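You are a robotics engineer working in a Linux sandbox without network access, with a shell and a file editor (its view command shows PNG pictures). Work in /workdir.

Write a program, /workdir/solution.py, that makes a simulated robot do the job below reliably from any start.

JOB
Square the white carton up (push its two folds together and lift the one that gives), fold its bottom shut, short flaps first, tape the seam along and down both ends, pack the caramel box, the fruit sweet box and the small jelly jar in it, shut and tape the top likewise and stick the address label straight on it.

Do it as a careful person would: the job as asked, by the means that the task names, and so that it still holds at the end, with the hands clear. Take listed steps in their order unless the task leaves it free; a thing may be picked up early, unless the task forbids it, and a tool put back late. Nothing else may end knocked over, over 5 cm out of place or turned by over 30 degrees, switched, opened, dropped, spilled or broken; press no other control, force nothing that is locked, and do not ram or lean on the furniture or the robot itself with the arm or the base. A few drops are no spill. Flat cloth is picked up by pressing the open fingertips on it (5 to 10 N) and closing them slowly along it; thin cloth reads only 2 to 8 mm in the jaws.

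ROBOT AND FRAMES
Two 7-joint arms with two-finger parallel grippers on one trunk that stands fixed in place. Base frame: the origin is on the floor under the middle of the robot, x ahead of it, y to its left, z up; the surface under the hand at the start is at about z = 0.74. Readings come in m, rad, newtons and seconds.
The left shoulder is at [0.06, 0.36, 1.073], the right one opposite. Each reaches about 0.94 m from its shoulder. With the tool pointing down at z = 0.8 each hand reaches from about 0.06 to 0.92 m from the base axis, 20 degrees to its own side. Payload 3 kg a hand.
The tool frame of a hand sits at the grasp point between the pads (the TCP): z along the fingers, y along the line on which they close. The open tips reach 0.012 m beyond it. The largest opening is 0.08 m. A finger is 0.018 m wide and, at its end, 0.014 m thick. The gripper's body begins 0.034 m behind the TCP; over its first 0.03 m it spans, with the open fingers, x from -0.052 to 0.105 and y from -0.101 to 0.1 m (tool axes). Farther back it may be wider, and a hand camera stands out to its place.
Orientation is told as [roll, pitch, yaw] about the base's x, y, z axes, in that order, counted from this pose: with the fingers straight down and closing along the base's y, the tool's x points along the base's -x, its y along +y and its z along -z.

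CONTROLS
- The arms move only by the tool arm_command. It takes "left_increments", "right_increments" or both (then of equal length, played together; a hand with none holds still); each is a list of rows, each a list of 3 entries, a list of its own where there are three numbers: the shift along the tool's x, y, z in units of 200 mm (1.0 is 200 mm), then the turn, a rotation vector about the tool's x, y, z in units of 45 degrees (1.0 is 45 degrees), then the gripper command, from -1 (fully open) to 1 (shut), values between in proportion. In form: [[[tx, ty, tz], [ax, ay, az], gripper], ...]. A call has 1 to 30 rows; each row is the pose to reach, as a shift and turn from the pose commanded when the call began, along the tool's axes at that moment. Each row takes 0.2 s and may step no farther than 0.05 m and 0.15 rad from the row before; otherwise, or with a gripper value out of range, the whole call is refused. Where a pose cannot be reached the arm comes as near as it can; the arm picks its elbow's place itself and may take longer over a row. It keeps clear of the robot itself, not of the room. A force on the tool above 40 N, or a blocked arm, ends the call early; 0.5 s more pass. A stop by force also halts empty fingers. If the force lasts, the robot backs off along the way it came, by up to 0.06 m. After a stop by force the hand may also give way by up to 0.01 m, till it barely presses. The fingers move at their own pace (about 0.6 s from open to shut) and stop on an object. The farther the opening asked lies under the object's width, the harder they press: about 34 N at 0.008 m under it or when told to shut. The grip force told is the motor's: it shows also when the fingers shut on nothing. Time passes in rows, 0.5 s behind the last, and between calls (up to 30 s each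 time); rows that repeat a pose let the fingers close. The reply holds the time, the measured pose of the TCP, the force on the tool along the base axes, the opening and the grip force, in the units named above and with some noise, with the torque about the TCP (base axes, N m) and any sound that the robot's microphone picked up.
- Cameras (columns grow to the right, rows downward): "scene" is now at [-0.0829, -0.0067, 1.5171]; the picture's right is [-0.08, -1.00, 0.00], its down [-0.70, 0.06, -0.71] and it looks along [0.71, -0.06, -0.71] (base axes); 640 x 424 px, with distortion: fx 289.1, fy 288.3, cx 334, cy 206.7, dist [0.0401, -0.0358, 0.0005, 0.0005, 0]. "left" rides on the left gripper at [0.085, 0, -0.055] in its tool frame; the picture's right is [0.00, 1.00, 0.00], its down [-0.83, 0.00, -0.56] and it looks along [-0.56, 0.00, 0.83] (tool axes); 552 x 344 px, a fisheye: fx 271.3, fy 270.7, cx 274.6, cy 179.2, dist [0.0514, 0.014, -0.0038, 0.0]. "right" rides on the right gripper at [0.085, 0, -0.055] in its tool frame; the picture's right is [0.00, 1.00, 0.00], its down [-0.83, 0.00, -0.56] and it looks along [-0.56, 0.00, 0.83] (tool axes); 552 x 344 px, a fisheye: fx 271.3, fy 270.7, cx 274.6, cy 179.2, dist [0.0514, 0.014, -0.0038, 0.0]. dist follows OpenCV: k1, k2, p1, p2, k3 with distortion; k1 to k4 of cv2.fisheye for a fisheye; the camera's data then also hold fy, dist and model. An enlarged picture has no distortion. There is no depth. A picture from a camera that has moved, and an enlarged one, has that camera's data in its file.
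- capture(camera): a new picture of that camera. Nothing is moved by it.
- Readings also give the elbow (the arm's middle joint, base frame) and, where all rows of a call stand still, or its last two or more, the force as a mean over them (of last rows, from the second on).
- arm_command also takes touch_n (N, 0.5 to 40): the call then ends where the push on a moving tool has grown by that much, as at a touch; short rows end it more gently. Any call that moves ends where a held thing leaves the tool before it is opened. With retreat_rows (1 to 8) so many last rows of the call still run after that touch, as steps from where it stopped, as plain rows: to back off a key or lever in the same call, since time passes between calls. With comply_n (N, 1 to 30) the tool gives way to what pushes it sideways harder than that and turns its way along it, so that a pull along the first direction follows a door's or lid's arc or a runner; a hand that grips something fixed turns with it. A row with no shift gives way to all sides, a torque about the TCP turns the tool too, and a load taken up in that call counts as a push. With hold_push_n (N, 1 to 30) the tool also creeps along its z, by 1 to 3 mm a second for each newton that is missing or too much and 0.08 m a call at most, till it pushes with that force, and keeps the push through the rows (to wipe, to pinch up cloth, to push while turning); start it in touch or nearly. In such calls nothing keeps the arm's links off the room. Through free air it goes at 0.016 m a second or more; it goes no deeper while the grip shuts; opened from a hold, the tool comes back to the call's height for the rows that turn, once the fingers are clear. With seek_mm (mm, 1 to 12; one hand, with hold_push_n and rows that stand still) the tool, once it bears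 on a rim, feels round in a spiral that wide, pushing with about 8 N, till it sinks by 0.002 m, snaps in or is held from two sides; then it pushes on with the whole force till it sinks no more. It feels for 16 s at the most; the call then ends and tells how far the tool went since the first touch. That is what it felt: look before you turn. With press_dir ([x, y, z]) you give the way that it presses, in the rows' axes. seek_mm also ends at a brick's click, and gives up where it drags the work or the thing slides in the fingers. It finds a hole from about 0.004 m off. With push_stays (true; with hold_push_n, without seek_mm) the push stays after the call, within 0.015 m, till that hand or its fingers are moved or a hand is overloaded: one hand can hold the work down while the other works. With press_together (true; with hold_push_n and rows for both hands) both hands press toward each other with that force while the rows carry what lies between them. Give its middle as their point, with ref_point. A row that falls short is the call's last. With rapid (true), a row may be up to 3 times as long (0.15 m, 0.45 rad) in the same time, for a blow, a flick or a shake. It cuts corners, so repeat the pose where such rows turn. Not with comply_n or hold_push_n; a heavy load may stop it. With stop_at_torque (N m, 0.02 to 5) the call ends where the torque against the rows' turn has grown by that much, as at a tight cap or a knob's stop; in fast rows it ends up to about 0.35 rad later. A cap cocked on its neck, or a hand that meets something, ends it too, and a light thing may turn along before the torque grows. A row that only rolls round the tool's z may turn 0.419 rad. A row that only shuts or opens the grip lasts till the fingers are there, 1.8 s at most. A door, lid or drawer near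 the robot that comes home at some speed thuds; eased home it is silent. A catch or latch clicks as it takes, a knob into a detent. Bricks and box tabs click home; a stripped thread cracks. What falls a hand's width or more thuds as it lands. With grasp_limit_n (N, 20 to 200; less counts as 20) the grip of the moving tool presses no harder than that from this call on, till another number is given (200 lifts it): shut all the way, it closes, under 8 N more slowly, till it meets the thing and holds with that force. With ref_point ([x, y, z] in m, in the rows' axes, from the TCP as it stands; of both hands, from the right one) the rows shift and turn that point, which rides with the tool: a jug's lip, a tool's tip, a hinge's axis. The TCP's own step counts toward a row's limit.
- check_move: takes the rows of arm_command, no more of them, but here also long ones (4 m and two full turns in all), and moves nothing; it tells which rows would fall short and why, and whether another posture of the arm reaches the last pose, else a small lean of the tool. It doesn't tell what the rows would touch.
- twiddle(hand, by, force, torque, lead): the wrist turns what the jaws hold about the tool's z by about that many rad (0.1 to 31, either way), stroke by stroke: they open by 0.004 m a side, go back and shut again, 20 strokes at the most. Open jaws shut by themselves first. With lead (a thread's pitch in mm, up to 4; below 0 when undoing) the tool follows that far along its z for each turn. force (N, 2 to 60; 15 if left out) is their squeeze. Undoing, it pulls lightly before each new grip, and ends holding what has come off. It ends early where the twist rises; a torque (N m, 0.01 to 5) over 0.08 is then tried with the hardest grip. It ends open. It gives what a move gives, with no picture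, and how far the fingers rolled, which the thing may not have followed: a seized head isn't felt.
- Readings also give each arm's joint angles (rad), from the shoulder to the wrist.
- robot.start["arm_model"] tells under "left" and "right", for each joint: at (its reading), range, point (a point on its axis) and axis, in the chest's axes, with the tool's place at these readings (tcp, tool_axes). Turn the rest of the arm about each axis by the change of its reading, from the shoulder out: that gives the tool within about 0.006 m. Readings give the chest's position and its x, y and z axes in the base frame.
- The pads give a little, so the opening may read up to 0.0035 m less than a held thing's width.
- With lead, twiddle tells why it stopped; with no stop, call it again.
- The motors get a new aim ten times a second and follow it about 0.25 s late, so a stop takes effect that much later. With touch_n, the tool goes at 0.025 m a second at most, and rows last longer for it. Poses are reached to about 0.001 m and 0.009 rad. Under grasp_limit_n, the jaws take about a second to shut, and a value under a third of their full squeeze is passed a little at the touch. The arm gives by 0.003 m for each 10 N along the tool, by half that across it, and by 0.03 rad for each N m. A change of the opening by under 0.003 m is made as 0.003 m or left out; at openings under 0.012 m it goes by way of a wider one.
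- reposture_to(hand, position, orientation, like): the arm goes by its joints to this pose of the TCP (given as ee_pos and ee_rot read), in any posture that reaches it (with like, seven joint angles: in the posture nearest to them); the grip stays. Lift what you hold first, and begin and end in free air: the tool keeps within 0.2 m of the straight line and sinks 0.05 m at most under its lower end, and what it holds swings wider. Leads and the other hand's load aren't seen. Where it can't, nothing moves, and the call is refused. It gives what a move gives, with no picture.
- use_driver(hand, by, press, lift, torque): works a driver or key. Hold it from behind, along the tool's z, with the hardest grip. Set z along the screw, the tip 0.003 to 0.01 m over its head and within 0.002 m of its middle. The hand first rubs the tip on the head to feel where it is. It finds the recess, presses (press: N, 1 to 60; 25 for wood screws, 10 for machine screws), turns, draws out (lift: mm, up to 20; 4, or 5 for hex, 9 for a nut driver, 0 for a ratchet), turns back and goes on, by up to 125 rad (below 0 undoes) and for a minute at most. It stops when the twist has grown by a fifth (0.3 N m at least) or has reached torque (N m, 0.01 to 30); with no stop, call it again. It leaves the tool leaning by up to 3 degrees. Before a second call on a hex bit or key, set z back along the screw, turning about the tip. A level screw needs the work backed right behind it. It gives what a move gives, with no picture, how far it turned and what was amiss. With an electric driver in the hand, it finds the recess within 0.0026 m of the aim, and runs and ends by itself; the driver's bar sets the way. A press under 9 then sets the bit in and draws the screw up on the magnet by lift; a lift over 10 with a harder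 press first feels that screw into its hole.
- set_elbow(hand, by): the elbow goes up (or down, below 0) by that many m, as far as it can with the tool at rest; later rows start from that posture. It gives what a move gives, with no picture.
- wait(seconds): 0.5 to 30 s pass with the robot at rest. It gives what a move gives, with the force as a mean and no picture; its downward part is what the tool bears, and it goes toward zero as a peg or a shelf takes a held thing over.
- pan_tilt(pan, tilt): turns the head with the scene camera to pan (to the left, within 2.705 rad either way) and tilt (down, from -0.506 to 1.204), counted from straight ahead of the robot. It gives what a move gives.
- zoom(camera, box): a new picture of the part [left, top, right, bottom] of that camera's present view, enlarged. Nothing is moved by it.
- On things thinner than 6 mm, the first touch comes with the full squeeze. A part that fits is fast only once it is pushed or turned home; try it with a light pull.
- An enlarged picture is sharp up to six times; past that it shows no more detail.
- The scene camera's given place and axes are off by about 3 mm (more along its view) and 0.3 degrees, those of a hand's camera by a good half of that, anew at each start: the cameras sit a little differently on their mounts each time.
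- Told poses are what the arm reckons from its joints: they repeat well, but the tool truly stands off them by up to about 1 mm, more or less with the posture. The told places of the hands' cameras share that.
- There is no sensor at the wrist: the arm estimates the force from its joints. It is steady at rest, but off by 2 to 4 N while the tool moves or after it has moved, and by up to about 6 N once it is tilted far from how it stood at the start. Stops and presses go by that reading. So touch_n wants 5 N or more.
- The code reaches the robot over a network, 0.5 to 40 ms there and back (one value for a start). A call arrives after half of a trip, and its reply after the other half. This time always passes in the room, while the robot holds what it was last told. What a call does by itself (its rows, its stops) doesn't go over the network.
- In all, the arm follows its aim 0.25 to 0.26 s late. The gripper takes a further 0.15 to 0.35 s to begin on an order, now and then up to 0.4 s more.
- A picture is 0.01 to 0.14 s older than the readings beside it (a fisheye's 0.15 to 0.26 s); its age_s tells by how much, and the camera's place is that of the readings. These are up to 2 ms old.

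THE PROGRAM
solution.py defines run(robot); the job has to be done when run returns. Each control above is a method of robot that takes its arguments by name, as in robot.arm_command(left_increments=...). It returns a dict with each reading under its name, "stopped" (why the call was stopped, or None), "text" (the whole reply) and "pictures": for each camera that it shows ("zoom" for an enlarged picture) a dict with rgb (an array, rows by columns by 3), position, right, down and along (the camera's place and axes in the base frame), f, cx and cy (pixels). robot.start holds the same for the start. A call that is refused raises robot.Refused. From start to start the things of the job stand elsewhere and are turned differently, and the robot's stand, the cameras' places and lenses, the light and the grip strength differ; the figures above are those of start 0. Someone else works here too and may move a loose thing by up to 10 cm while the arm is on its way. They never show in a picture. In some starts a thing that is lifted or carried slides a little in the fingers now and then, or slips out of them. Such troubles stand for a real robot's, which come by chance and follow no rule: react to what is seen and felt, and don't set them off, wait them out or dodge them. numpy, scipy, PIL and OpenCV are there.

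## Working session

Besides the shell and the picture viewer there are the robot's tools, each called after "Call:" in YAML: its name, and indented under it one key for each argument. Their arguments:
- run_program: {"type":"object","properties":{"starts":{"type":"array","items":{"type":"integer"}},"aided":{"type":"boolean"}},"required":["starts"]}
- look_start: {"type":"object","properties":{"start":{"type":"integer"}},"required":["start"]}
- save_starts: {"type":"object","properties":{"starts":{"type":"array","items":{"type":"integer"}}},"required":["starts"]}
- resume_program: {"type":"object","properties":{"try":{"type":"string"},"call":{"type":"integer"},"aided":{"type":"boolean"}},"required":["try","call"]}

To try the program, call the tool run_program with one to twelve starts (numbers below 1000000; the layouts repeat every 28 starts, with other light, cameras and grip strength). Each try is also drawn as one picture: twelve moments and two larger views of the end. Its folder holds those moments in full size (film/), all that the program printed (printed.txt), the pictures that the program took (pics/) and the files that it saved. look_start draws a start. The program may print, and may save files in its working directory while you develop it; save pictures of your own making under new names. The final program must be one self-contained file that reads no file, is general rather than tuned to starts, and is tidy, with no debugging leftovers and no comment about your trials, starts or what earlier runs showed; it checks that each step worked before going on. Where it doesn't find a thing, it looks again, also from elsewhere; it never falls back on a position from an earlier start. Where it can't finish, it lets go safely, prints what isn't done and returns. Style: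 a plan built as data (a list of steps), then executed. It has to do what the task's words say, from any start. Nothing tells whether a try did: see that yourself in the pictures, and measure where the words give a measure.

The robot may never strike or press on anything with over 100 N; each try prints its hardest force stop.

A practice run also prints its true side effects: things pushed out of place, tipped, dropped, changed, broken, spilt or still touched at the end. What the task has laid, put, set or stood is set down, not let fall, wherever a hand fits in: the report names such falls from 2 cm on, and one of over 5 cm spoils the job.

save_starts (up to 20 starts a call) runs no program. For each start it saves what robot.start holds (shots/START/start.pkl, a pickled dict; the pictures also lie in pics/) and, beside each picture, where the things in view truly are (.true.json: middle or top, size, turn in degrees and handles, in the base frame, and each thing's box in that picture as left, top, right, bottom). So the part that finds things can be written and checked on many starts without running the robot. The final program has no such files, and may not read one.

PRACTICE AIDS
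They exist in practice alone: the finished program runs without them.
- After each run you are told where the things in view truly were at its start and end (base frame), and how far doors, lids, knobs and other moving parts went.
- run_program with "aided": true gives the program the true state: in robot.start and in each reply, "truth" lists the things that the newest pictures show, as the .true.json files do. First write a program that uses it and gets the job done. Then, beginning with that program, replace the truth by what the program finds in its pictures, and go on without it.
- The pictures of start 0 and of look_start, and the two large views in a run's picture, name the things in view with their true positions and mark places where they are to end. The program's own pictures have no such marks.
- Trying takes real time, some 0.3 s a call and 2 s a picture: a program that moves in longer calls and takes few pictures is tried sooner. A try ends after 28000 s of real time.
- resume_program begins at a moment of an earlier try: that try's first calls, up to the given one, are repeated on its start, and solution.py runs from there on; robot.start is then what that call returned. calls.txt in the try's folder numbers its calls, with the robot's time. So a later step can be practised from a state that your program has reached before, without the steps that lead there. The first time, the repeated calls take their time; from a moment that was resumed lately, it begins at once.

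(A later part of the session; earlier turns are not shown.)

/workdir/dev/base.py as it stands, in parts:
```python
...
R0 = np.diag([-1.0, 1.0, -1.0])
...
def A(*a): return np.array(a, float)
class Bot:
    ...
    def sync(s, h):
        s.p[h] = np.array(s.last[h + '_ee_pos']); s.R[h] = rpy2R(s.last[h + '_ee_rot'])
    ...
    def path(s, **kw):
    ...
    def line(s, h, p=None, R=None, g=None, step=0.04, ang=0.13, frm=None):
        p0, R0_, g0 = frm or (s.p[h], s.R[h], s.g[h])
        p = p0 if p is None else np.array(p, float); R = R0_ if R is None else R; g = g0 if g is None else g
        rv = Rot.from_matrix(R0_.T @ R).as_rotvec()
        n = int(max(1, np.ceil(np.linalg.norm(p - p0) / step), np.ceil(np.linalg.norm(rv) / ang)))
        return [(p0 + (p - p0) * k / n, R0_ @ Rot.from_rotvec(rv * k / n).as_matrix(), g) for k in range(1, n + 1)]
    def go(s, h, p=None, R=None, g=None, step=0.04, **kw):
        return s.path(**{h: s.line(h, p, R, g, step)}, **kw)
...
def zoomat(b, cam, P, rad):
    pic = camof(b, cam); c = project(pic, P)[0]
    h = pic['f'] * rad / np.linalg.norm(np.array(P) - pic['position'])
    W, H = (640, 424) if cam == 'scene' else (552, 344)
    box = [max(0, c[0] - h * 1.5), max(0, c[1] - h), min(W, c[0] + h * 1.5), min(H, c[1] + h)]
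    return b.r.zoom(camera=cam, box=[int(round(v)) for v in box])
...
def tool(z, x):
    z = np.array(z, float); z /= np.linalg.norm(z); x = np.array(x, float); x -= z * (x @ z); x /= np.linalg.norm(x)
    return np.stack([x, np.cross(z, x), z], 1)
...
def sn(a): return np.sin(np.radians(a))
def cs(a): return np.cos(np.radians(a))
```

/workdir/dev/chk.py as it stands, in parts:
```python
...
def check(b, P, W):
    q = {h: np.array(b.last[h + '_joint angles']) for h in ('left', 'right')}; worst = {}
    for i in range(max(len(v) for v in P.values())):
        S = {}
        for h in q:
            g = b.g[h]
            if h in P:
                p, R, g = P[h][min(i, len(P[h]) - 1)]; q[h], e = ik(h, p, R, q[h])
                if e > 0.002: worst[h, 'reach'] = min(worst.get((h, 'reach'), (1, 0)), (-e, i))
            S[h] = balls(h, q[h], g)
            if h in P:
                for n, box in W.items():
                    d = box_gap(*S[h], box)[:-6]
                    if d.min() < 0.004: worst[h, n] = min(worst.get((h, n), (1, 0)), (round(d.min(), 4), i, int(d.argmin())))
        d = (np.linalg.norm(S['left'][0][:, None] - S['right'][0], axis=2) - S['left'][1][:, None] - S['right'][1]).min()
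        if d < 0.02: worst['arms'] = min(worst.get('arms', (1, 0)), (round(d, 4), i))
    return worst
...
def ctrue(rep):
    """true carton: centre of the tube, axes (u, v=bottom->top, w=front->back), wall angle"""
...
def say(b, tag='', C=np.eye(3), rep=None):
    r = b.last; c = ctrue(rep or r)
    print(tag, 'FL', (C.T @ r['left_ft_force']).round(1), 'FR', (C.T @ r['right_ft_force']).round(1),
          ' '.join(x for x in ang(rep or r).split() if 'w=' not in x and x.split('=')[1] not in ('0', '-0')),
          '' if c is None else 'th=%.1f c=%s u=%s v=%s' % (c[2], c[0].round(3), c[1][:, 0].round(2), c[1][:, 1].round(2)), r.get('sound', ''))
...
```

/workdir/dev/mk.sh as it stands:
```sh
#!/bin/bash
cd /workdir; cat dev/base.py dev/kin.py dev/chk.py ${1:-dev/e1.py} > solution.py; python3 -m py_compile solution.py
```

```bash
cd /workdir; cp dev/e1.py dev/e_long.py; cat > dev/e1.py <<'E'
Z = A(0, 0, 1)
def run(robot):
    b = Bot(robot); b.skip = []
    c, C, th, _ = ctrue(b.last); u = A(*C[:2, 0], 0); w = np.cross(Z, u)
    S = {'left': -1, 'right': 1}
    def pose(s, a, r=0.05, out=0.0, up=0.0):
        r = np.interp(a, [90, 130, 160], [0.05, 0.042, 0.034])
        R = tool(-Z * cs(10) - s * u * sn(10), w)
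        k = np.sign(R[:, 1] @ (-s * u))
        d = Z * cs(a) - s * u * sn(a); n = s * u * cs(a) + Z * sn(a)
        tips = [R @ A(0, k * y, 0.012) for y in (0.04, 0.054)]
        tip = min(tips, key=lambda t: t @ n)
        P = c + s * u * (0.12 + out) + Z * (0.0495 + up) - w * 0.026 + d * r + n * 0.0035
        return P - n * (tip @ n) - d * (np.mean(tips, 0) @ d), R, 0.08
    def arc(a0, a1, **kw):
        r = b.path(**{h: [pose(S[h], a) for a in np.linspace(a0, a1, int(abs(a1 - a0) / 4) + 2)] for h in S}, **kw); say(b, 'arc %d' % a1); return r['stopped']
    arc(50, 130)
    for a in range(130, 175, 10):
        if arc(a, a + 10, touch_n=15): break
    arc(a, 50)
E
dev/mk.sh
```

```text
(no output)
```

Call:
resume_program:
  try: "023_start20"
  call: 88
  aided: true

```text
start 20: the program ran to its end; ended at 234 s after 8 calls; force stops 0; side effects: none; picture: runs/025_start20/film.png
truly, at the start (base frame, m): white carton middle [0.556, -0.059, 0.742], turned -78.0 degrees; caramel box middle [0.693, 0.192, 0.757], turned 68.0 degrees; white carton inside top [0.51, -0.068, 0.828], turned -78.0 degrees; fruit sweet box middle [0.559, 0.241, 0.755], turned 117.0 degrees; small jelly jar middle [0.862, 0.005, 0.769], turned 155.0 degrees; address label middle [0.476, -0.594, 0.815], turned -94.0 degrees; white carton back bottom flap middle [0.496, -0.244, 0.752], turned to 0.0 degrees (shut 90.0, open 0.0); white carton back wall middle [0.59, -0.225, 0.752], turned to 178.0 degrees (shut 90.0, open 0.0); white carton left wall middle [0.549, -0.024, 0.749], turned to 2.0 degrees (shut 90.0, open 0.0); white carton left top flap middle [0.64, -0.006, 0.749], turned to 0.0 degrees (shut 90.0, open 0.0); white carton back top flap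 middle [0.685, -0.206, 0.752], turned to 0.0 degrees (shut 90.0, open 0.0); white carton left bottom flap middle [0.459, -0.043, 0.749], turned to 0.0 degrees (shut 90.0, open 0.0); white carton front top flap middle [0.651, -0.039, 0.742], turned to 0.0 degrees (shut 90.0, open 0.0); white carton front bottom flap middle [0.462, -0.078, 0.742], turned to 0.0 degrees (shut 90.0, open 0.0); red tape gun middle [0.759, -0.453, 0.769], turned -1.0 degrees; label feeder middle [0.502, -0.596, 0.777], turned -94.0 degrees
truly, at the end (base frame, m): white carton middle [0.525, -0.139, 0.879], turned -55.0 degrees; caramel box middle [0.693, 0.192, 0.757], turned 68.0 degrees; white carton inside top [0.596, -0.09, 0.926], turned -55.0 degrees; fruit sweet box middle [0.559, 0.241, 0.755], turned 117.0 degrees; address label middle [0.476, -0.594, 0.815], turned -94.0 degrees; white carton left bottom flap middle [0.552, -0.025, 0.924], turned to 95.9 degrees (shut 90.0, open 0.0); white carton right bottom flap middle [0.642, -0.155, 0.924], turned to 95.9 degrees (shut 90.0, open 0.0); white carton left wall middle [0.527, 0.01, 0.879], turned to 89.6 degrees (shut 90.0, open 0.0); white carton right wall middle [0.666, -0.19, 0.879], turned to 89.6 degrees (shut 90.0, open 0.0); white carton front bottom flap middle [0.525, -0.139, 0.975], turned to 0.6 degrees (shut 90.0, open 0.0); white carton back bottom flap middle [0.668, -0.041, 0.975], turned to -0.1 degrees (shut 90.0, open 0.0); white carton left top flap middle [0.527, 0.01, 0.787], turned to -0.0 degrees (shut 90.0, open 0.0); white carton right top flap middle [0.666, -0.19, 0.787], turned to 0.0 degrees (shut 90.0, open 0.0); white carton back wall middle [0.668, -0.041, 0.879], turned to 90.4 degrees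 (shut 90.0, open 0.0); white carton front top flap middle [0.525, -0.139, 0.783], turned to 0.6 degrees (shut 90.0, open 0.0); white carton back top flap middle [0.668, -0.041, 0.783], turned to 0.9 degrees (shut 90.0, open 0.0)
truly, parts that move: white carton back bottom flap turns from 90 (shut) to 0 (open) degrees: 0 at the start, -0.1 to 0 on the way, -0.1 at the end; white carton back wall turns from 90 (shut) to 0 (open) degrees: 178 at the start, 90.2 to 178 on the way, 90.4 at the end; white carton left wall turns from 90 (shut) to 0 (open) degrees: 2 at the start, 2 to 89.8 on the way, 89.6 at the end; white carton left top flap turns from 90 (shut) to 0 (open) degrees: 0 at the start, 0 to 0 on the way, -0 at the end; white carton back top flap turns from 90 (shut) to 0 (open) degrees: 0 at the start, 0 to 0.9 on the way, 0.9 at the end; white carton left bottom flap turns from 90 (shut) to 0 (open) degrees: 0 at the start, 0 to 172 on the way, 95.9 at the end; white carton front top flap turns from 90 (shut) to 0 (open) degrees: 0 at the start, 0 to 0.6 on the way, 0.6 at the end; white carton front bottom flap turns from 90 (shut) to 0 (open) degrees: 0 at the start, 0 to 0.7 on the way, 0.6 at the end
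  CHECK {'arms': (np.float64(0.0057), 3)}
arc 130 FL [-0.4 -3.9  4.8] FR [-1.1  2.5  2.2] fbf=1 lbf=123 rbf=122 th=89.3 c=[ 0.597 -0.09   0.879] u=[ 0.57 -0.82  0.  ] v=[ 0.  0. -1.] 
  CHECK {'arms': (np.float64(0.0173), 0)}
arc 140 FL [ 3.  -2.7  2.8] FR [-2.4  4.3  0.7] fbf=1 lbf=136 rbf=136 th=89.3 c=[ 0.597 -0.09   0.879] u=[ 0.57 -0.82 -0.  ] v=[ 0.  0. -1.] 
arc 150 FL [ 1.1 -3.9  0.8] FR [-2.2  5.5  0.9] fbf=1 lbf=143 rbf=145 th=89.5 c=[ 0.597 -0.09   0.879] u=[ 0.57 -0.82  0.  ] v=[-0. -0. -1.] 
arc 160 FL [ 1.8 -4.7  1.6] FR [-1.1  5.7 -0.6] fbf=1 lbf=155 rbf=155 th=89.6 c=[ 0.598 -0.09   0.879] u=[ 0.57 -0.82 -0.  ] v=[ 0.  0. -1.] 
arc 170 FL [ 1.9 -4.4  1.2] FR [-1.4  5.1  0.2] fbf=1 lbf=165 rbf=163 th=89.8 c=[ 0.597 -0.09   0.879] u=[ 0.57 -0.82 -0.  ] v=[-0. -0. -1.] 
arc 180 FL [ 6.9 -8.2  2.2] FR [-4.3  8.1  6.7] fbf=1 lbf=172 rbf=172 th=89.5 c=[ 0.597 -0.09   0.879] u=[ 0.57 -0.82 -0.  ] v=[ 0.  0. -1.] 
  CHECK {'arms': (np.float64(0.0039), 28)}
arc 50 FL [-2.  -1.5  1.1] FR [ 1.3  1.1 -1.2] fbf=1 lbf=96 rbf=96 th=89.6 c=[ 0.596 -0.09   0.879] u=[ 0.57 -0.82  0.  ] v=[-0. -0. -1.]
```

```bash
cd /workdir
cp dev/e1.py dev/e_short2.py; python3 - <<'E'
s=open('dev/e1.py').read()
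s=s[:s.index("    arc(50, 130)")]+"""    for i in range(3): arc(50, 130); arc(130, 50)
    arc(50, 130)
    for i in range(3): b.last = robot.wait(seconds=30); say(b, 'hold')
    arc(130, 50)
    for a in (150, 160, 170): arc(50, a); arc(a, 50)
"""
open('dev/e1.py','w').write(s)
s=open('dev/chk.py').read()
s=s.replace("if d < 0.02:","if d < 0.003:")
open('dev/chk.py','w').write(s)
E
dev/mk.sh
```

```text
(no output)
```

Call:
resume_program:
  try: "023_start20"
  call: 88
  aided: true

```text
start 20: the program ran to its end; ended at 385 s after 19 calls; force stops 0; side effects: none; picture: runs/026_start20/film.png
truly, at the start (base frame, m): white carton middle [0.556, -0.059, 0.742], turned -78.0 degrees; caramel box middle [0.693, 0.192, 0.757], turned 68.0 degrees; white carton inside top [0.51, -0.068, 0.828], turned -78.0 degrees; fruit sweet box middle [0.559, 0.241, 0.755], turned 117.0 degrees; small jelly jar middle [0.862, 0.005, 0.769], turned 155.0 degrees; address label middle [0.476, -0.594, 0.815], turned -94.0 degrees; white carton back bottom flap middle [0.496, -0.244, 0.752], turned to 0.0 degrees (shut 90.0, open 0.0); white carton back wall middle [0.59, -0.225, 0.752], turned to 178.0 degrees (shut 90.0, open 0.0); white carton left wall middle [0.549, -0.024, 0.749], turned to 2.0 degrees (shut 90.0, open 0.0); white carton left top flap middle [0.64, -0.006, 0.749], turned to 0.0 degrees (shut 90.0, open 0.0); white carton back top flap middle [0.685, -0.206, 0.752], turned to 0.0 degrees (shut 90.0, open 0.0); white carton left bottom flap middle [0.459, -0.043, 0.749], turned to 0.0 degrees (shut 90.0, open 0.0); white carton front top flap middle [0.651, -0.039, 0.742], turned to 0.0 degrees (shut 90.0, open 0.0); white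 carton front bottom flap middle [0.462, -0.078, 0.742], turned to 0.0 degrees (shut 90.0, open 0.0); red tape gun middle [0.759, -0.453, 0.769], turned -1.0 degrees; label feeder middle [0.502, -0.596, 0.777], turned -94.0 degrees
truly, at the end (base frame, m): white carton middle [0.527, -0.139, 0.879], turned -56.0 degrees; caramel box middle [0.693, 0.192, 0.757], turned 68.0 degrees; white carton inside top [0.598, -0.09, 0.926], turned -56.0 degrees; fruit sweet box middle [0.559, 0.241, 0.755], turned 117.0 degrees; address label middle [0.476, -0.594, 0.815], turned -94.0 degrees; white carton right bottom flap middle [0.643, -0.155, 0.927], turned to 92.2 degrees (shut 90.0, open 0.0); white carton left bottom flap middle [0.554, -0.026, 0.926], turned to 93.0 degrees (shut 90.0, open 0.0); white carton right wall middle [0.667, -0.191, 0.879], turned to 89.7 degrees (shut 90.0, open 0.0); white carton left wall middle [0.53, 0.01, 0.879], turned to 89.7 degrees (shut 90.0, open 0.0); white carton front bottom flap middle [0.527, -0.139, 0.975], turned to 0.6 degrees (shut 90.0, open 0.0); white carton back bottom flap middle [0.671, -0.042, 0.975], turned to -0.1 degrees (shut 90.0, open 0.0); white carton right top flap middle [0.667, -0.191, 0.787], turned to 0.0 degrees (shut 90.0, open 0.0); white carton left top flap middle [0.53, 0.01, 0.787], turned to -0.0 degrees (shut 90.0, open 0.0); white carton back wall middle [0.671, -0.042, 0.879], turned to 90.3 degrees (shut 90.0, open 0.0); white carton front top flap middle [0.527, -0.139, 0.783], turned to 0.8 degrees (shut 90.0, open 0.0); white carton back top flap middle [0.67, -0.042, 0.783], turned to 0.8 degrees (shut 90.0, open 0.0)
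truly, parts that move: white carton back bottom flap turns from 90 (shut) to 0 (open) degrees: 0 at the start, -0.1 to 0 on the way, -0.1 at the end; white carton back wall turns from 90 (shut) to 0 (open) degrees: 178 at the start, 90.3 to 178 on the way, 90.3 at the end; white carton left wall turns from 90 (shut) to 0 (open) degrees: 2 at the start, 2 to 89.7 on the way, 89.7 at the end; white carton left top flap turns from 90 (shut) to 0 (open) degrees: 0 at the start, 0 to 0 on the way, -0 at the end; white carton back top flap turns from 90 (shut) to 0 (open) degrees: 0 at the start, 0 to 0.8 on the way, 0.8 at the end; white carton left bottom flap turns from 90 (shut) to 0 (open) degrees: 0 at the start, 0 to 164.6 on the way, 93 at the end; white carton front top flap turns from 90 (shut) to 0 (open) degrees: 0 at the start, 0 to 0.8 on the way, 0.8 at the end; white carton front bottom flap turns from 90 (shut) to 0 (open) degrees: 0 at the start, 0 to 0.7 on the way, 0.6 at the end
arc 130 FL [ 2.  -4.3  3.6] FR [-1.8  3.1  1.7] fbf=1 lbf=123 rbf=123 th=89.5 c=[ 0.598 -0.09   0.879] u=[ 0.56 -0.83 -0.  ] v=[-0.  0. -1.] 
arc 50 FL [0.9 0.7 0.9] FR [ 0.6  1.9 -1.2] fbf=1 lbf=68 rbf=68 th=89.6 c=[ 0.598 -0.09   0.879] u=[ 0.56 -0.83 -0.  ] v=[-0. -0. -1.] 
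arc 130 FL [ 1.  -1.1  5.3] FR [-0.9  4.1  1.2] fbf=1 lbf=125 rbf=124 th=89.5 c=[ 0.598 -0.09   0.879] u=[ 0.56 -0.83  0.  ] v=[-0. -0. -1.] 
arc 50 FL [-0.6  0.5 -0.7] FR [ 1.4  1.8 -0.1] fbf=1 lbf=70 rbf=70 th=89.6 c=[ 0.598 -0.09   0.879] u=[ 0.56 -0.83  0.  ] v=[ 0. -0. -1.] 
arc 130 FL [ 1.1 -1.3  3.6] FR [-1.   4.4  2.7] fbf=1 lbf=123 rbf=124 th=89.5 c=[ 0.598 -0.09   0.879] u=[ 0.56 -0.83 -0.  ] v=[ 0.  0. -1.] 
arc 50 FL [-2.   0.2  0.3] FR [ 0.1  0.8 -0.6] fbf=1 lbf=71 rbf=71 th=89.6 c=[ 0.598 -0.09   0.879] u=[ 0.56 -0.83  0.  ] v=[ 0.  0. -1.] 
arc 130 FL [ 2.9 -3.5  2.7] FR [-1.4  4.3  2.4] fbf=1 lbf=124 rbf=123 th=89.6 c=[ 0.598 -0.09   0.879] u=[ 0.56 -0.83 -0.  ] v=[-0.  0. -1.] 
hold FL [ 2.5 -3.   2.9] FR [-1.1  4.1  2.6] fbf=1 lbf=124 rbf=123 th=89.6 c=[ 0.598 -0.09   0.879] u=[ 0.56 -0.83 -0.  ] v=[-0.  0. -1.] 
hold FL [ 2.3 -2.8  3.1] FR [-0.8  4.1  2.8] fbf=1 lbf=124 rbf=123 th=89.6 c=[ 0.598 -0.09   0.879] u=[ 0.56 -0.83 -0.  ] v=[-0.  0. -1.] 
hold FL [ 2.2 -2.7  3.4] FR [-0.7  4.   2.9] fbf=1 lbf=124 rbf=123 th=89.6 c=[ 0.598 -0.09   0.879] u=[ 0.56 -0.83 -0.  ] v=[ 0.  0. -1.] 
arc 50 FL [-0.9  0.7 -0.1] FR [ 1.4  1.2 -1. ] fbf=1 lbf=74 rbf=74 th=89.7 c=[ 0.599 -0.09   0.879] u=[ 0.56 -0.83 -0.  ] v=[-0.  0. -1.] 
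arc 150 FL [ 1.3 -2.3  3.3] FR [-1.9  4.5  0.5] fbf=1 lbf=141 rbf=142 th=89.5 c=[ 0.599 -0.09   0.879] u=[ 0.57 -0.82  0.  ] v=[ 0.  0. -1.] 
arc 50 FL [ 0.1 -0.2  0.4] FR [ 1.6  0.1 -0.6] fbf=1 lbf=80 rbf=80 th=89.5 c=[ 0.599 -0.09   0.879] u=[ 0.57 -0.82 -0.  ] v=[ 0.  0. -1.] 
arc 160 FL [ 1.4 -3.9  1.7] FR [-2.1  4.7 -0.3] fbf=1 lbf=152 rbf=152 th=89.6 c=[ 0.598 -0.088  0.879] u=[ 0.57 -0.82 -0.  ] v=[-0. -0. -1.] 
arc 50 FL [-1.1  0.1  1.1] FR [ 0.7  0.6 -0.8] fbf=1 lbf=86 rbf=86 th=89.7 c=[ 0.599 -0.09   0.879] u=[ 0.57 -0.82 -0.  ] v=[-0.  0. -1.] 
arc 170 FL [ 0.8 -5.2  5.1] FR [-1.8  5.   0.1] fbf=1 lbf=165 rbf=164 th=89.7 c=[ 0.599 -0.09   0.879] u=[ 0.56 -0.83  0.  ] v=[ 0.  0. -1.] 
arc 50 FL [ 0.6 -0.7  1.2] FR [ 1.6  0.4 -0.4] fbf=1 lbf=93 rbf=92 th=89.7 c=[ 0.599 -0.09   0.879] u=[ 0.56 -0.83 -0.  ] v=[-0. -0. -1.]
```

```bash
cd /workdir; tail -1 runs/026_start20/calls.txt; cat > dev/e1.py <<'E'
Z = A(0, 0, 1)
def run(robot):
    b = Bot(robot); b.skip = []
    c, C, th, _ = ctrue(b.last); u = A(*C[:2, 0], 0); w = np.cross(Z, u)
    S = {'left': 1, 'right': -1}
    def pose(s, a, r=0.047, out=0.0, up=0.0):
        t = 0 if s > 0 else 50
        R = tool(-Z * cs(t) - s * w * sn(t), s * w)
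        d = Z * cs(a) - s * w * sn(a); n = s * w * cs(a) + Z * sn(a)
        tips = [R @ A(x, 0, 0.012) for x in (-0.0088, 0.0088)]
        tip = min(tips, key=lambda t: t @ n)
        P = c + s * w * (0.085 + out) + Z * (0.053 + up) + d * r + n * 0.0035
        return P - n * (tip @ n) - d * (np.mean(tips, 0) @ d), R, 0.08
    def both(f, step=0.04, **kw): return b.path(**{h: b.line(h, *f(S[h]), step=step) for h in S}, **kw)
    b.path(left=b.line('left', b.p['left'] + Z * 0.1 - u * 0.1), right=b.line('right', b.p['right'] + Z * 0.1 + u * 0.05 - w * 0.05))
    b.go('right', [0.45, -0.4, 1.1], R0)
    b.last = robot.reposture_to(hand='right', position=[0.45, -0.4, 1.1], orientation=[0, 0, 0], like=[0, -0.3, 0, 2.3, 0, 1.1, 0]); b.sync('right')
    both(lambda s: pose(s, 0, out=0.03, up=0.06))
    both(lambda s: pose(s, 0, out=0.02), 0.02)
    def arc(a0, a1):
        r = b.path(**{h: [pose(S[h], a) for a in np.linspace(a0, a1, int(abs(a1 - a0) / 4) + 2)] for h in S}); say(b, 'arc %d' % a1)
        return r['stopped']
    for a0, a1 in ((0, 30), (30, 60), (60, 90), (90, 95), (95, 100), (100, 20)):
        if arc(a0, a1): break
    both(lambda s: pose(s, 20, out=0.01, up=0.06))
    b.go('right', [0.45, -0.4, 1.1], R0)
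    zoomat(b, 'scene', c, 0.22)
    print(b.last['left_joint angles'], b.last['right_joint angles'])
E
dev/mk.sh
```

```text
107 385.4 s arm_command
```

Call:
resume_program:
  try: "026_start20"
  call: 107
  aided: true

```text
start 20: the program ran to its end; ended at 417 s after 14 calls; force stops 0; side effects: none; picture: runs/027_start20/film.png
truly, at the start (base frame, m): white carton middle [0.556, -0.059, 0.742], turned -78.0 degrees; caramel box middle [0.693, 0.192, 0.757], turned 68.0 degrees; white carton inside top [0.51, -0.068, 0.828], turned -78.0 degrees; fruit sweet box middle [0.559, 0.241, 0.755], turned 117.0 degrees; small jelly jar middle [0.862, 0.005, 0.769], turned 155.0 degrees; address label middle [0.476, -0.594, 0.815], turned -94.0 degrees; white carton back bottom flap middle [0.496, -0.244, 0.752], turned to 0.0 degrees (shut 90.0, open 0.0); white carton back wall middle [0.59, -0.225, 0.752], turned to 178.0 degrees (shut 90.0, open 0.0); white carton left wall middle [0.549, -0.024, 0.749], turned to 2.0 degrees (shut 90.0, open 0.0); white carton left top flap middle [0.64, -0.006, 0.749], turned to 0.0 degrees (shut 90.0, open 0.0); white carton back top flap middle [0.685, -0.206, 0.752], turned to 0.0 degrees (shut 90.0, open 0.0); white carton left bottom flap middle [0.459, -0.043, 0.749], turned to 0.0 degrees (shut 90.0, open 0.0); white carton front top flap middle [0.651, -0.039, 0.742], turned to 0.0 degrees (shut 90.0, open 0.0); white carton front bottom flap middle [0.462, -0.078, 0.742], turned to 0.0 degrees (shut 90.0, open 0.0); red tape gun middle [0.759, -0.453, 0.769], turned -1.0 degrees; label feeder middle [0.502, -0.596, 0.777], turned -94.0 degrees
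truly, at the end (base frame, m): white carton middle [0.529, -0.137, 0.879], turned -56.0 degrees; caramel box middle [0.693, 0.192, 0.757], turned 68.0 degrees; white carton inside top [0.601, -0.088, 0.926], turned -56.0 degrees; fruit sweet box middle [0.559, 0.241, 0.755], turned 117.0 degrees; small jelly jar middle [0.862, 0.005, 0.769], turned 155.0 degrees; address label middle [0.476, -0.594, 0.815], turned -94.0 degrees; white carton back bottom flap middle [0.646, -0.059, 0.96], turned to 50.1 degrees (shut 90.0, open 0.0); white carton front bottom flap middle [0.556, -0.118, 0.96], turned to 50.0 degrees (shut 90.0, open 0.0); white carton right bottom flap middle [0.646, -0.153, 0.927], turned to 92.2 degrees (shut 90.0, open 0.0); white carton left bottom flap middle [0.556, -0.024, 0.926], turned to 92.9 degrees (shut 90.0, open 0.0); white carton back wall middle [0.673, -0.04, 0.879], turned to 90.6 degrees (shut 90.0, open 0.0); white carton right wall middle [0.67, -0.189, 0.879], turned to 89.4 degrees (shut 90.0, open 0.0); white carton left wall middle [0.532, 0.012, 0.879], turned to 89.4 degrees (shut 90.0, open 0.0); white carton front top flap middle [0.529, -0.137, 0.783], turned to -0.0 degrees (shut 90.0, open 0.0); white carton right top flap middle [0.67, -0.189, 0.787], turned to 0.0 degrees (shut 90.0, open 0.0); white carton left top flap middle [0.532, 0.012, 0.787], turned to -0.0 degrees (shut 90.0, open 0.0)
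truly, parts that move: white carton back bottom flap turns from 90 (shut) to 0 (open) degrees: 0 at the start, -0.1 to 90.4 on the way, 50.1 at the end; white carton back wall turns from 90 (shut) to 0 (open) degrees: 178 at the start, 90.2 to 178 on the way, 90.6 at the end; white carton left wall turns from 90 (shut) to 0 (open) degrees: 2 at the start, 2 to 89.8 on the way, 89.4 at the end; white carton left top flap turns from 90 (shut) to 0 (open) degrees: 0 at the start, 0 to 0 on the way, -0 at the end; white carton back top flap turns from 90 (shut) to 0 (open) degrees: 0 at the start, 0 to 0 on the way, 0 at the end; white carton left bottom flap turns from 90 (shut) to 0 (open) degrees: 0 at the start, 0 to 164.6 on the way, 92.9 at the end; white carton front top flap turns from 90 (shut) to 0 (open) degrees: 0 at the start, 0 to 0 on the way, -0 at the end; white carton front bottom flap turns from 90 (shut) to 0 (open) degrees: 0 at the start, 0 to 90.4 on the way, 50 at the end
arc 30 FL [5.7 3.9 1.7] FR [-5.1 -2.8  3.9] bbf=25 fbf=29 lbf=93 rbf=92 th=89.7 c=[ 0.599 -0.09   0.879] u=[ 0.56 -0.83 -0.  ] v=[-0. -0. -1.] 
arc 60 FL [2.5 4.2 5.3] FR [-7.  -3.6  7.7] bbf=61 fbf=55 lbf=93 rbf=92 th=89.8 c=[ 0.601 -0.089  0.879] u=[ 0.56 -0.83  0.  ] v=[ 0.  0. -1.] 
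arc 90 FL [ 0.4 -0.9  4.1] FR [-2.7 -0.2  7.5] bbf=89 fbf=86 lbf=93 rbf=92 th=89.6 c=[ 0.601 -0.089  0.879] u=[ 0.56 -0.83 -0.  ] v=[-0. -0. -1.] 
arc 95 FL [ 0.1 -1.   7.9] FR [-1.8  0.5 12.1] bbf=90 fbf=90 lbf=93 rbf=92 th=89.6 c=[ 0.603 -0.087  0.879] u=[ 0.56 -0.83 -0.  ] v=[-0. -0. -1.] 
arc 100 FL [-1.3 -1.2 15.1] FR [-2.  -0.2 20.8] bbf=90 fbf=90 lbf=93 rbf=92 th=89.6 c=[ 0.604 -0.087  0.879] u=[ 0.56 -0.83  0.  ] v=[-0. -0. -1.] 
arc 20 FL [-3.  -1.6  0.9] FR [ 0.3 -1.1  0.1] bbf=50 fbf=50 lbf=93 rbf=92 th=89.4 c=[ 0.601 -0.088  0.879] u=[ 0.57 -0.82 -0.  ] v=[-0. -0. -1.] 
  CHECK {('right', 'reach'): (np.float64(-0.16564028266542105), 8)}
[0.215, 0.689, 0.55, 1.206, -0.347, 1.339, -1.796] [2.286, 0.239, -2.292, 2.327, -2.218, -0.572, 2.072]
```

```bash
cd /workdir
mkdir -p src; cat > src/a_geom.py <<'E'
import cv2
import numpy as np
from scipy import ndimage
from scipy.optimize import least_squares
from scipy.spatial.transform import Rotation

# ---------------------------------------------------------------- geometry

X, Y, Z = np.eye(3)
TABLE = 0.74
HANDS = ('left', 'right')
DOWN = np.diag([-1.0, 1.0, -1.0])


class Failed(Exception):
    """A step did not work."""


def vec(*a):
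    return np.array(a, float)


def sin(deg):
    return np.sin(np.radians(deg))


def cos(deg):
    return np.cos(np.radians(deg))


def norm(v):
    return np.linalg.norm(v, axis=-1)


def unit(v):
    return v / norm(v)[..., None]


def heading(v):
    return np.degrees(np.arctan2(v[1], v[0]))


def wrap(deg, period=360):
    return (deg + period / 2) % period - period / 2


def turn(axis, deg):
    return Rotation.from_rotvec(axis * np.radians(deg)).as_matrix()


def axes(z, x):
    """The frame with this z axis whose x axis is nearest to x."""
    z = unit(z)
    x = unit(x - z * (x @ z))
    return np.stack([x, np.cross(z, x), z], 1)


def steps(a, b, size):
    return np.linspace(a, b, int(np.ceil(abs(b - a) / size)) + 1)


class Pose:
    """Place and axes of a tool, with the opening of its jaws."""

    def __init__(self, p, R, opening=0.0):
        self.p, self.R, self.opening = np.array(p, float), R, opening

    def __add__(self, shift):
        return Pose(self.p + shift, self.R, self.opening)

    def __sub__(self, shift):
        return Pose(self.p - shift, self.R, self.opening)

    def jaws(self, opening):
        return Pose(self.p, self.R, opening)

    def turned(self, R, about):
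        return Pose(about + R @ (self.p - about), R @ self.R, self.opening)


def between(poses, step=0.03, angle=0.12):
    """Evenly spaced poses through the given ones, without the first."""
    out = []
    for a, b in zip(poses, poses[1:]):
        rv = Rotation.from_matrix(a.R.T @ b.R).as_rotvec()
        n = int(max(1, np.ceil(norm(b.p - a.p) / step), np.ceil(norm(rv) / angle)))
        for k in np.arange(1, n + 1) / n:
            out.append(Pose(a.p + (b.p - a.p) * k, a.R @ Rotation.from_rotvec(rv * k).as_matrix(), b.opening))
    return out


class Box:
    """A block in the room: middle, axes and half sizes."""

    def __init__(self, c, R, half):
        self.c, self.R, self.half = np.array(c, float), R, np.array(half, float)

    def at(self, *local):
        return self.c + self.R @ vec(*local)

    def distance(self, points):
        d = np.abs((points - self.c) @ self.R) - self.half
        return norm(np.maximum(d, 0)) + np.minimum(d.max(-1), 0)


E
cat > src/b_arm.py <<'E'
# ---------------------------------------------------------------- arm model
# The links are those of the right arm; the left arm is its mirror image.

LINKS = [(0, 0, 0), (0, 0, -1), (0, 0.316, 1), (0.0825, 0, 1), (-0.0825, 0.384, -1), (0, 0, 1), (0.088, 0, 1)]
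Q_LOW = vec(-2.862, -1.728, -2.862, 0.47, -2.862, -0.576, -3.648)
Q_HIGH = vec(2.862, 1.728, 2.862, 3.037, 2.862, 3.124, 2.077)
Q_SIGN = vec(1, 1, 1, -1, 1, -1, 1)
Q_ZERO = vec(0, 0, 0, 0, 0, np.pi, 0)
Q_EASY = vec(0.2, 0.3, 0.1, 1.9, 0.0, 1.1, -0.3)
SHOULDER = vec(0.06, -0.36, 1.0732)
FLIP = {'left': vec(1, -1, 1), 'right': vec(1, 1, 1)}

# Balls that cover the arm: link, middle in its frame, radius.
ARM_BALLS = [(0, 0, 0, -0.25, 0.1), (0, 0, 0, -0.13, 0.075), (0, 0, -0.06, 0, 0.065), (0, 0, 0.06, 0, 0.065),
             (2, 0, 0, -0.2, 0.065), (2, 0, 0, -0.1, 0.06), (2, 0.08, 0.06, 0, 0.06), (3, 0, 0, 0.06, 0.06),
             (3, 0, 0, 0, 0.06), (3, -0.08, 0.08, 0, 0.06), (4, 0, 0, -0.22, 0.06), (4, 0, 0.045, -0.17, 0.05),
             (4, 0, 0.08, -0.11, 0.035), (4, 0, 0.09, -0.06, 0.035), (4, 0, 0.07, 0, 0.06), (5, 0, 0, 0, 0.055),
             (5, 0.088, 0.035, 0, 0.048), (5, 0.088, -0.01, 0, 0.05), (5, 0.045, 0.02, 0, 0.055),
             (6, 0, 0, 0.075, 0.046), (6, 0.04, 0.04, 0.08, 0.03)]
HAND_BALLS = np.array(
    [(x, y, z, 0.016) for y in np.linspace(-0.086, 0.086, 7)
     for x, z in ((-0.008, -0.05), (0.008, -0.05), (-0.016, -0.085), (0.016, -0.085))]
    + [(0.085, 0, -0.057, 0.021), (0.055, 0, -0.08, 0.012), (-0.04, 0, -0.055, 0.015), (-0.04, 0, -0.075, 0.015)])
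FOOT = 4        # the first balls stand on the trunk
WRIST = 15      # the first ball of the wrist


def chain(Q):
    """Origins and axes of the seven links and the tool, for each row of joint angles."""
    n = len(Q)
    p, R = np.tile(SHOULDER, (n, 1)), np.tile(np.eye(3), (n, 1, 1))
    ps, Rs = [], []
    for (a, d, s), t in zip(LINKS, (Q_ZERO + Q_SIGN * Q).T):
        x, y, z = R[..., 0], R[..., 1], R[..., 2]
        if s:
            y, z = s * z, -s * y
        c, sn = np.cos(t)[:, None], np.sin(t)[:, None]
        p, R = p + a * x + d * z, np.stack([c * x + sn * y, c * y - sn * x, z], -1)
        ps.append(p)
        Rs.append(R)
    return np.stack(ps + [p + 0.207 * R[..., 2]], 1), np.stack(Rs + [R * vec(-1, -1, 1)], 1)


def tool_pose(hand, q):
    p, R = chain(q[None])
    f = FLIP[hand]
    return Pose(p[0, 7] * f, R[0, 7] * np.outer(f, f))


def solve(hand, pose, Q, rounds=6):
    """From each row of Q, the nearest joint angles that reach the pose, and by how much they miss."""
    f = FLIP[hand]
    goal_p, goal_R = pose.p * f, pose.R * np.outer(f, f)
    for i in range(rounds + 1):
        p, R = chain(Q)
        twist = Rotation.from_matrix(goal_R @ R[:, 7].transpose(0, 2, 1)).as_rotvec()
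        error = np.hstack([goal_p - p[:, 7], 0.3 * twist])
        if i == rounds or norm(error).max() < 2e-4:
            return Q, norm(error)
        z = R[:, :7, :, 2] * Q_SIGN[:, None]
        Jt = np.concatenate([np.cross(z, p[:, 7:] - p[:, :7]), 0.3 * z], 2)
        for _ in range(2):
            dq = (Jt @ np.linalg.solve(Jt.transpose(0, 2, 1) @ Jt + 1e-4 * np.eye(6), error[..., None]))[..., 0]
            stuck = ((Q <= Q_LOW) & (dq < 0)) | ((Q >= Q_HIGH) & (dq > 0))
            if not stuck.any():
                break
            Jt = Jt * ~stuck[..., None]
        Q = np.clip(Q + dq / np.maximum(1, np.abs(dq).max(1, keepdims=True) / 0.5), Q_LOW, Q_HIGH)


def follow(hand, poses, Q):
    """Joint angles along the poses from each row of Q, and the worst miss of each."""
    track, worst = [], np.zeros(len(Q))
    for pose in poses:
        Q, miss = solve(hand, pose, Q, 4)
        track.append(Q)
        worst = np.maximum(worst, miss)
    return np.stack(track, 1), worst


def body(hand, Q, extra=()):
    """Middles and radii of the balls that cover arm and hand, and of more that ride on the tool."""
    p, R = chain(Q)
    on_tool = np.vstack([HAND_BALLS, *extra])
    balls = np.vstack([ARM_BALLS, np.insert(on_tool, 0, 7, axis=1)])
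    link = balls[:, 0].astype(int)
    return (p[:, link] + np.einsum('nkij,kj->nki', R[:, link], balls[:, 1:4])) * FLIP[hand], balls[:, 4]


def finger_balls(opening):
    return [(0, s * (opening / 2 + y), z, r) for s in (-1, 1) for y, z, r in ((0.007, 0.002, 0.011), (0.013, -0.02, 0.014))]


E
cat > /tmp/t.py <<'E'
exec(open('/workdir/src/a_geom.py').read()+open('/workdir/src/b_arm.py').read())
import time
q=vec(0.113, -0.248, 0.145, 2.403, 0.044, 0.983, 0.229)
P=tool_pose('left',q); print(P.p,P.R)
rng=np.random.default_rng(0); Q=rng.uniform(Q_LOW,Q_HIGH,(100,7))
t=time.time(); Q,e=solve('left',P,Q,25); print(time.time()-t,(e<1e-3).sum())
t=time.time(); tr,w=follow('left',between([P,P+vec(0.2,0,-0.2)],0.01),Q[e<1e-3]); print(time.time()-t,tr.shape)
t=time.time(); b=body('left',tr.reshape(-1,7)); print(time.time()-t,b[0].shape)
E
python3 /tmp/t.py; ls -la --time-style=full-iso runs/02[3-7]*/film.png runs/02[3-7]*/solution.py
```

```text
[0.50120898 0.24091371 1.04890874] [[-9.99999237e-01  2.69176833e-04  1.20546773e-03]
 [ 2.67385043e-04  9.99998860e-01 -1.48630058e-03]
 [-1.20586643e-03 -1.48597712e-03 -9.99998169e-01]]
0.012389183044433594 51
0.027132511138916016 (51, 29, 7)
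0.012899637222290039 (1479, 53, 3)
-rw-r--r-- 1 agent agent 1533114 1970-01-01 00:00:00.000000000 +0000 runs/023_start20/film.png
-rw-r--r-- 1 agent agent   15302 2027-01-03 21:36:47.046227465 +0000 runs/023_start20/solution.py
-rw-r--r-- 1 agent agent 1283535 1970-01-01 00:00:00.000000000 +0000 runs/024_start20/film.png
-rw-r--r-- 1 agent agent   15101 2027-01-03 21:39:00.730897014 +0000 runs/024_start20/solution.py
-rw-r--r-- 1 agent agent 1180173 1970-01-01 00:00:00.000000000 +0000 runs/025_start20/film.png
-rw-r--r-- 1 agent agent   14676 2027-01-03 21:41:31.832619310 +0000 runs/025_start20/solution.py
-rw-r--r-- 1 agent agent 1420354 1970-01-01 00:00:00.000000000 +0000 runs/026_start20/film.png
-rw-r--r-- 1 agent agent   14774 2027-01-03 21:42:54.951420841 +0000 runs/026_start20/solution.py
-rw-r--r-- 1 agent agent 1503740 1970-01-01 00:00:00.000000000 +0000 runs/027_start20/film.png
-rw-r--r-- 1 agent agent   15309 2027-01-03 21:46:46.942000524 +0000 runs/027_start20/solution.py
```

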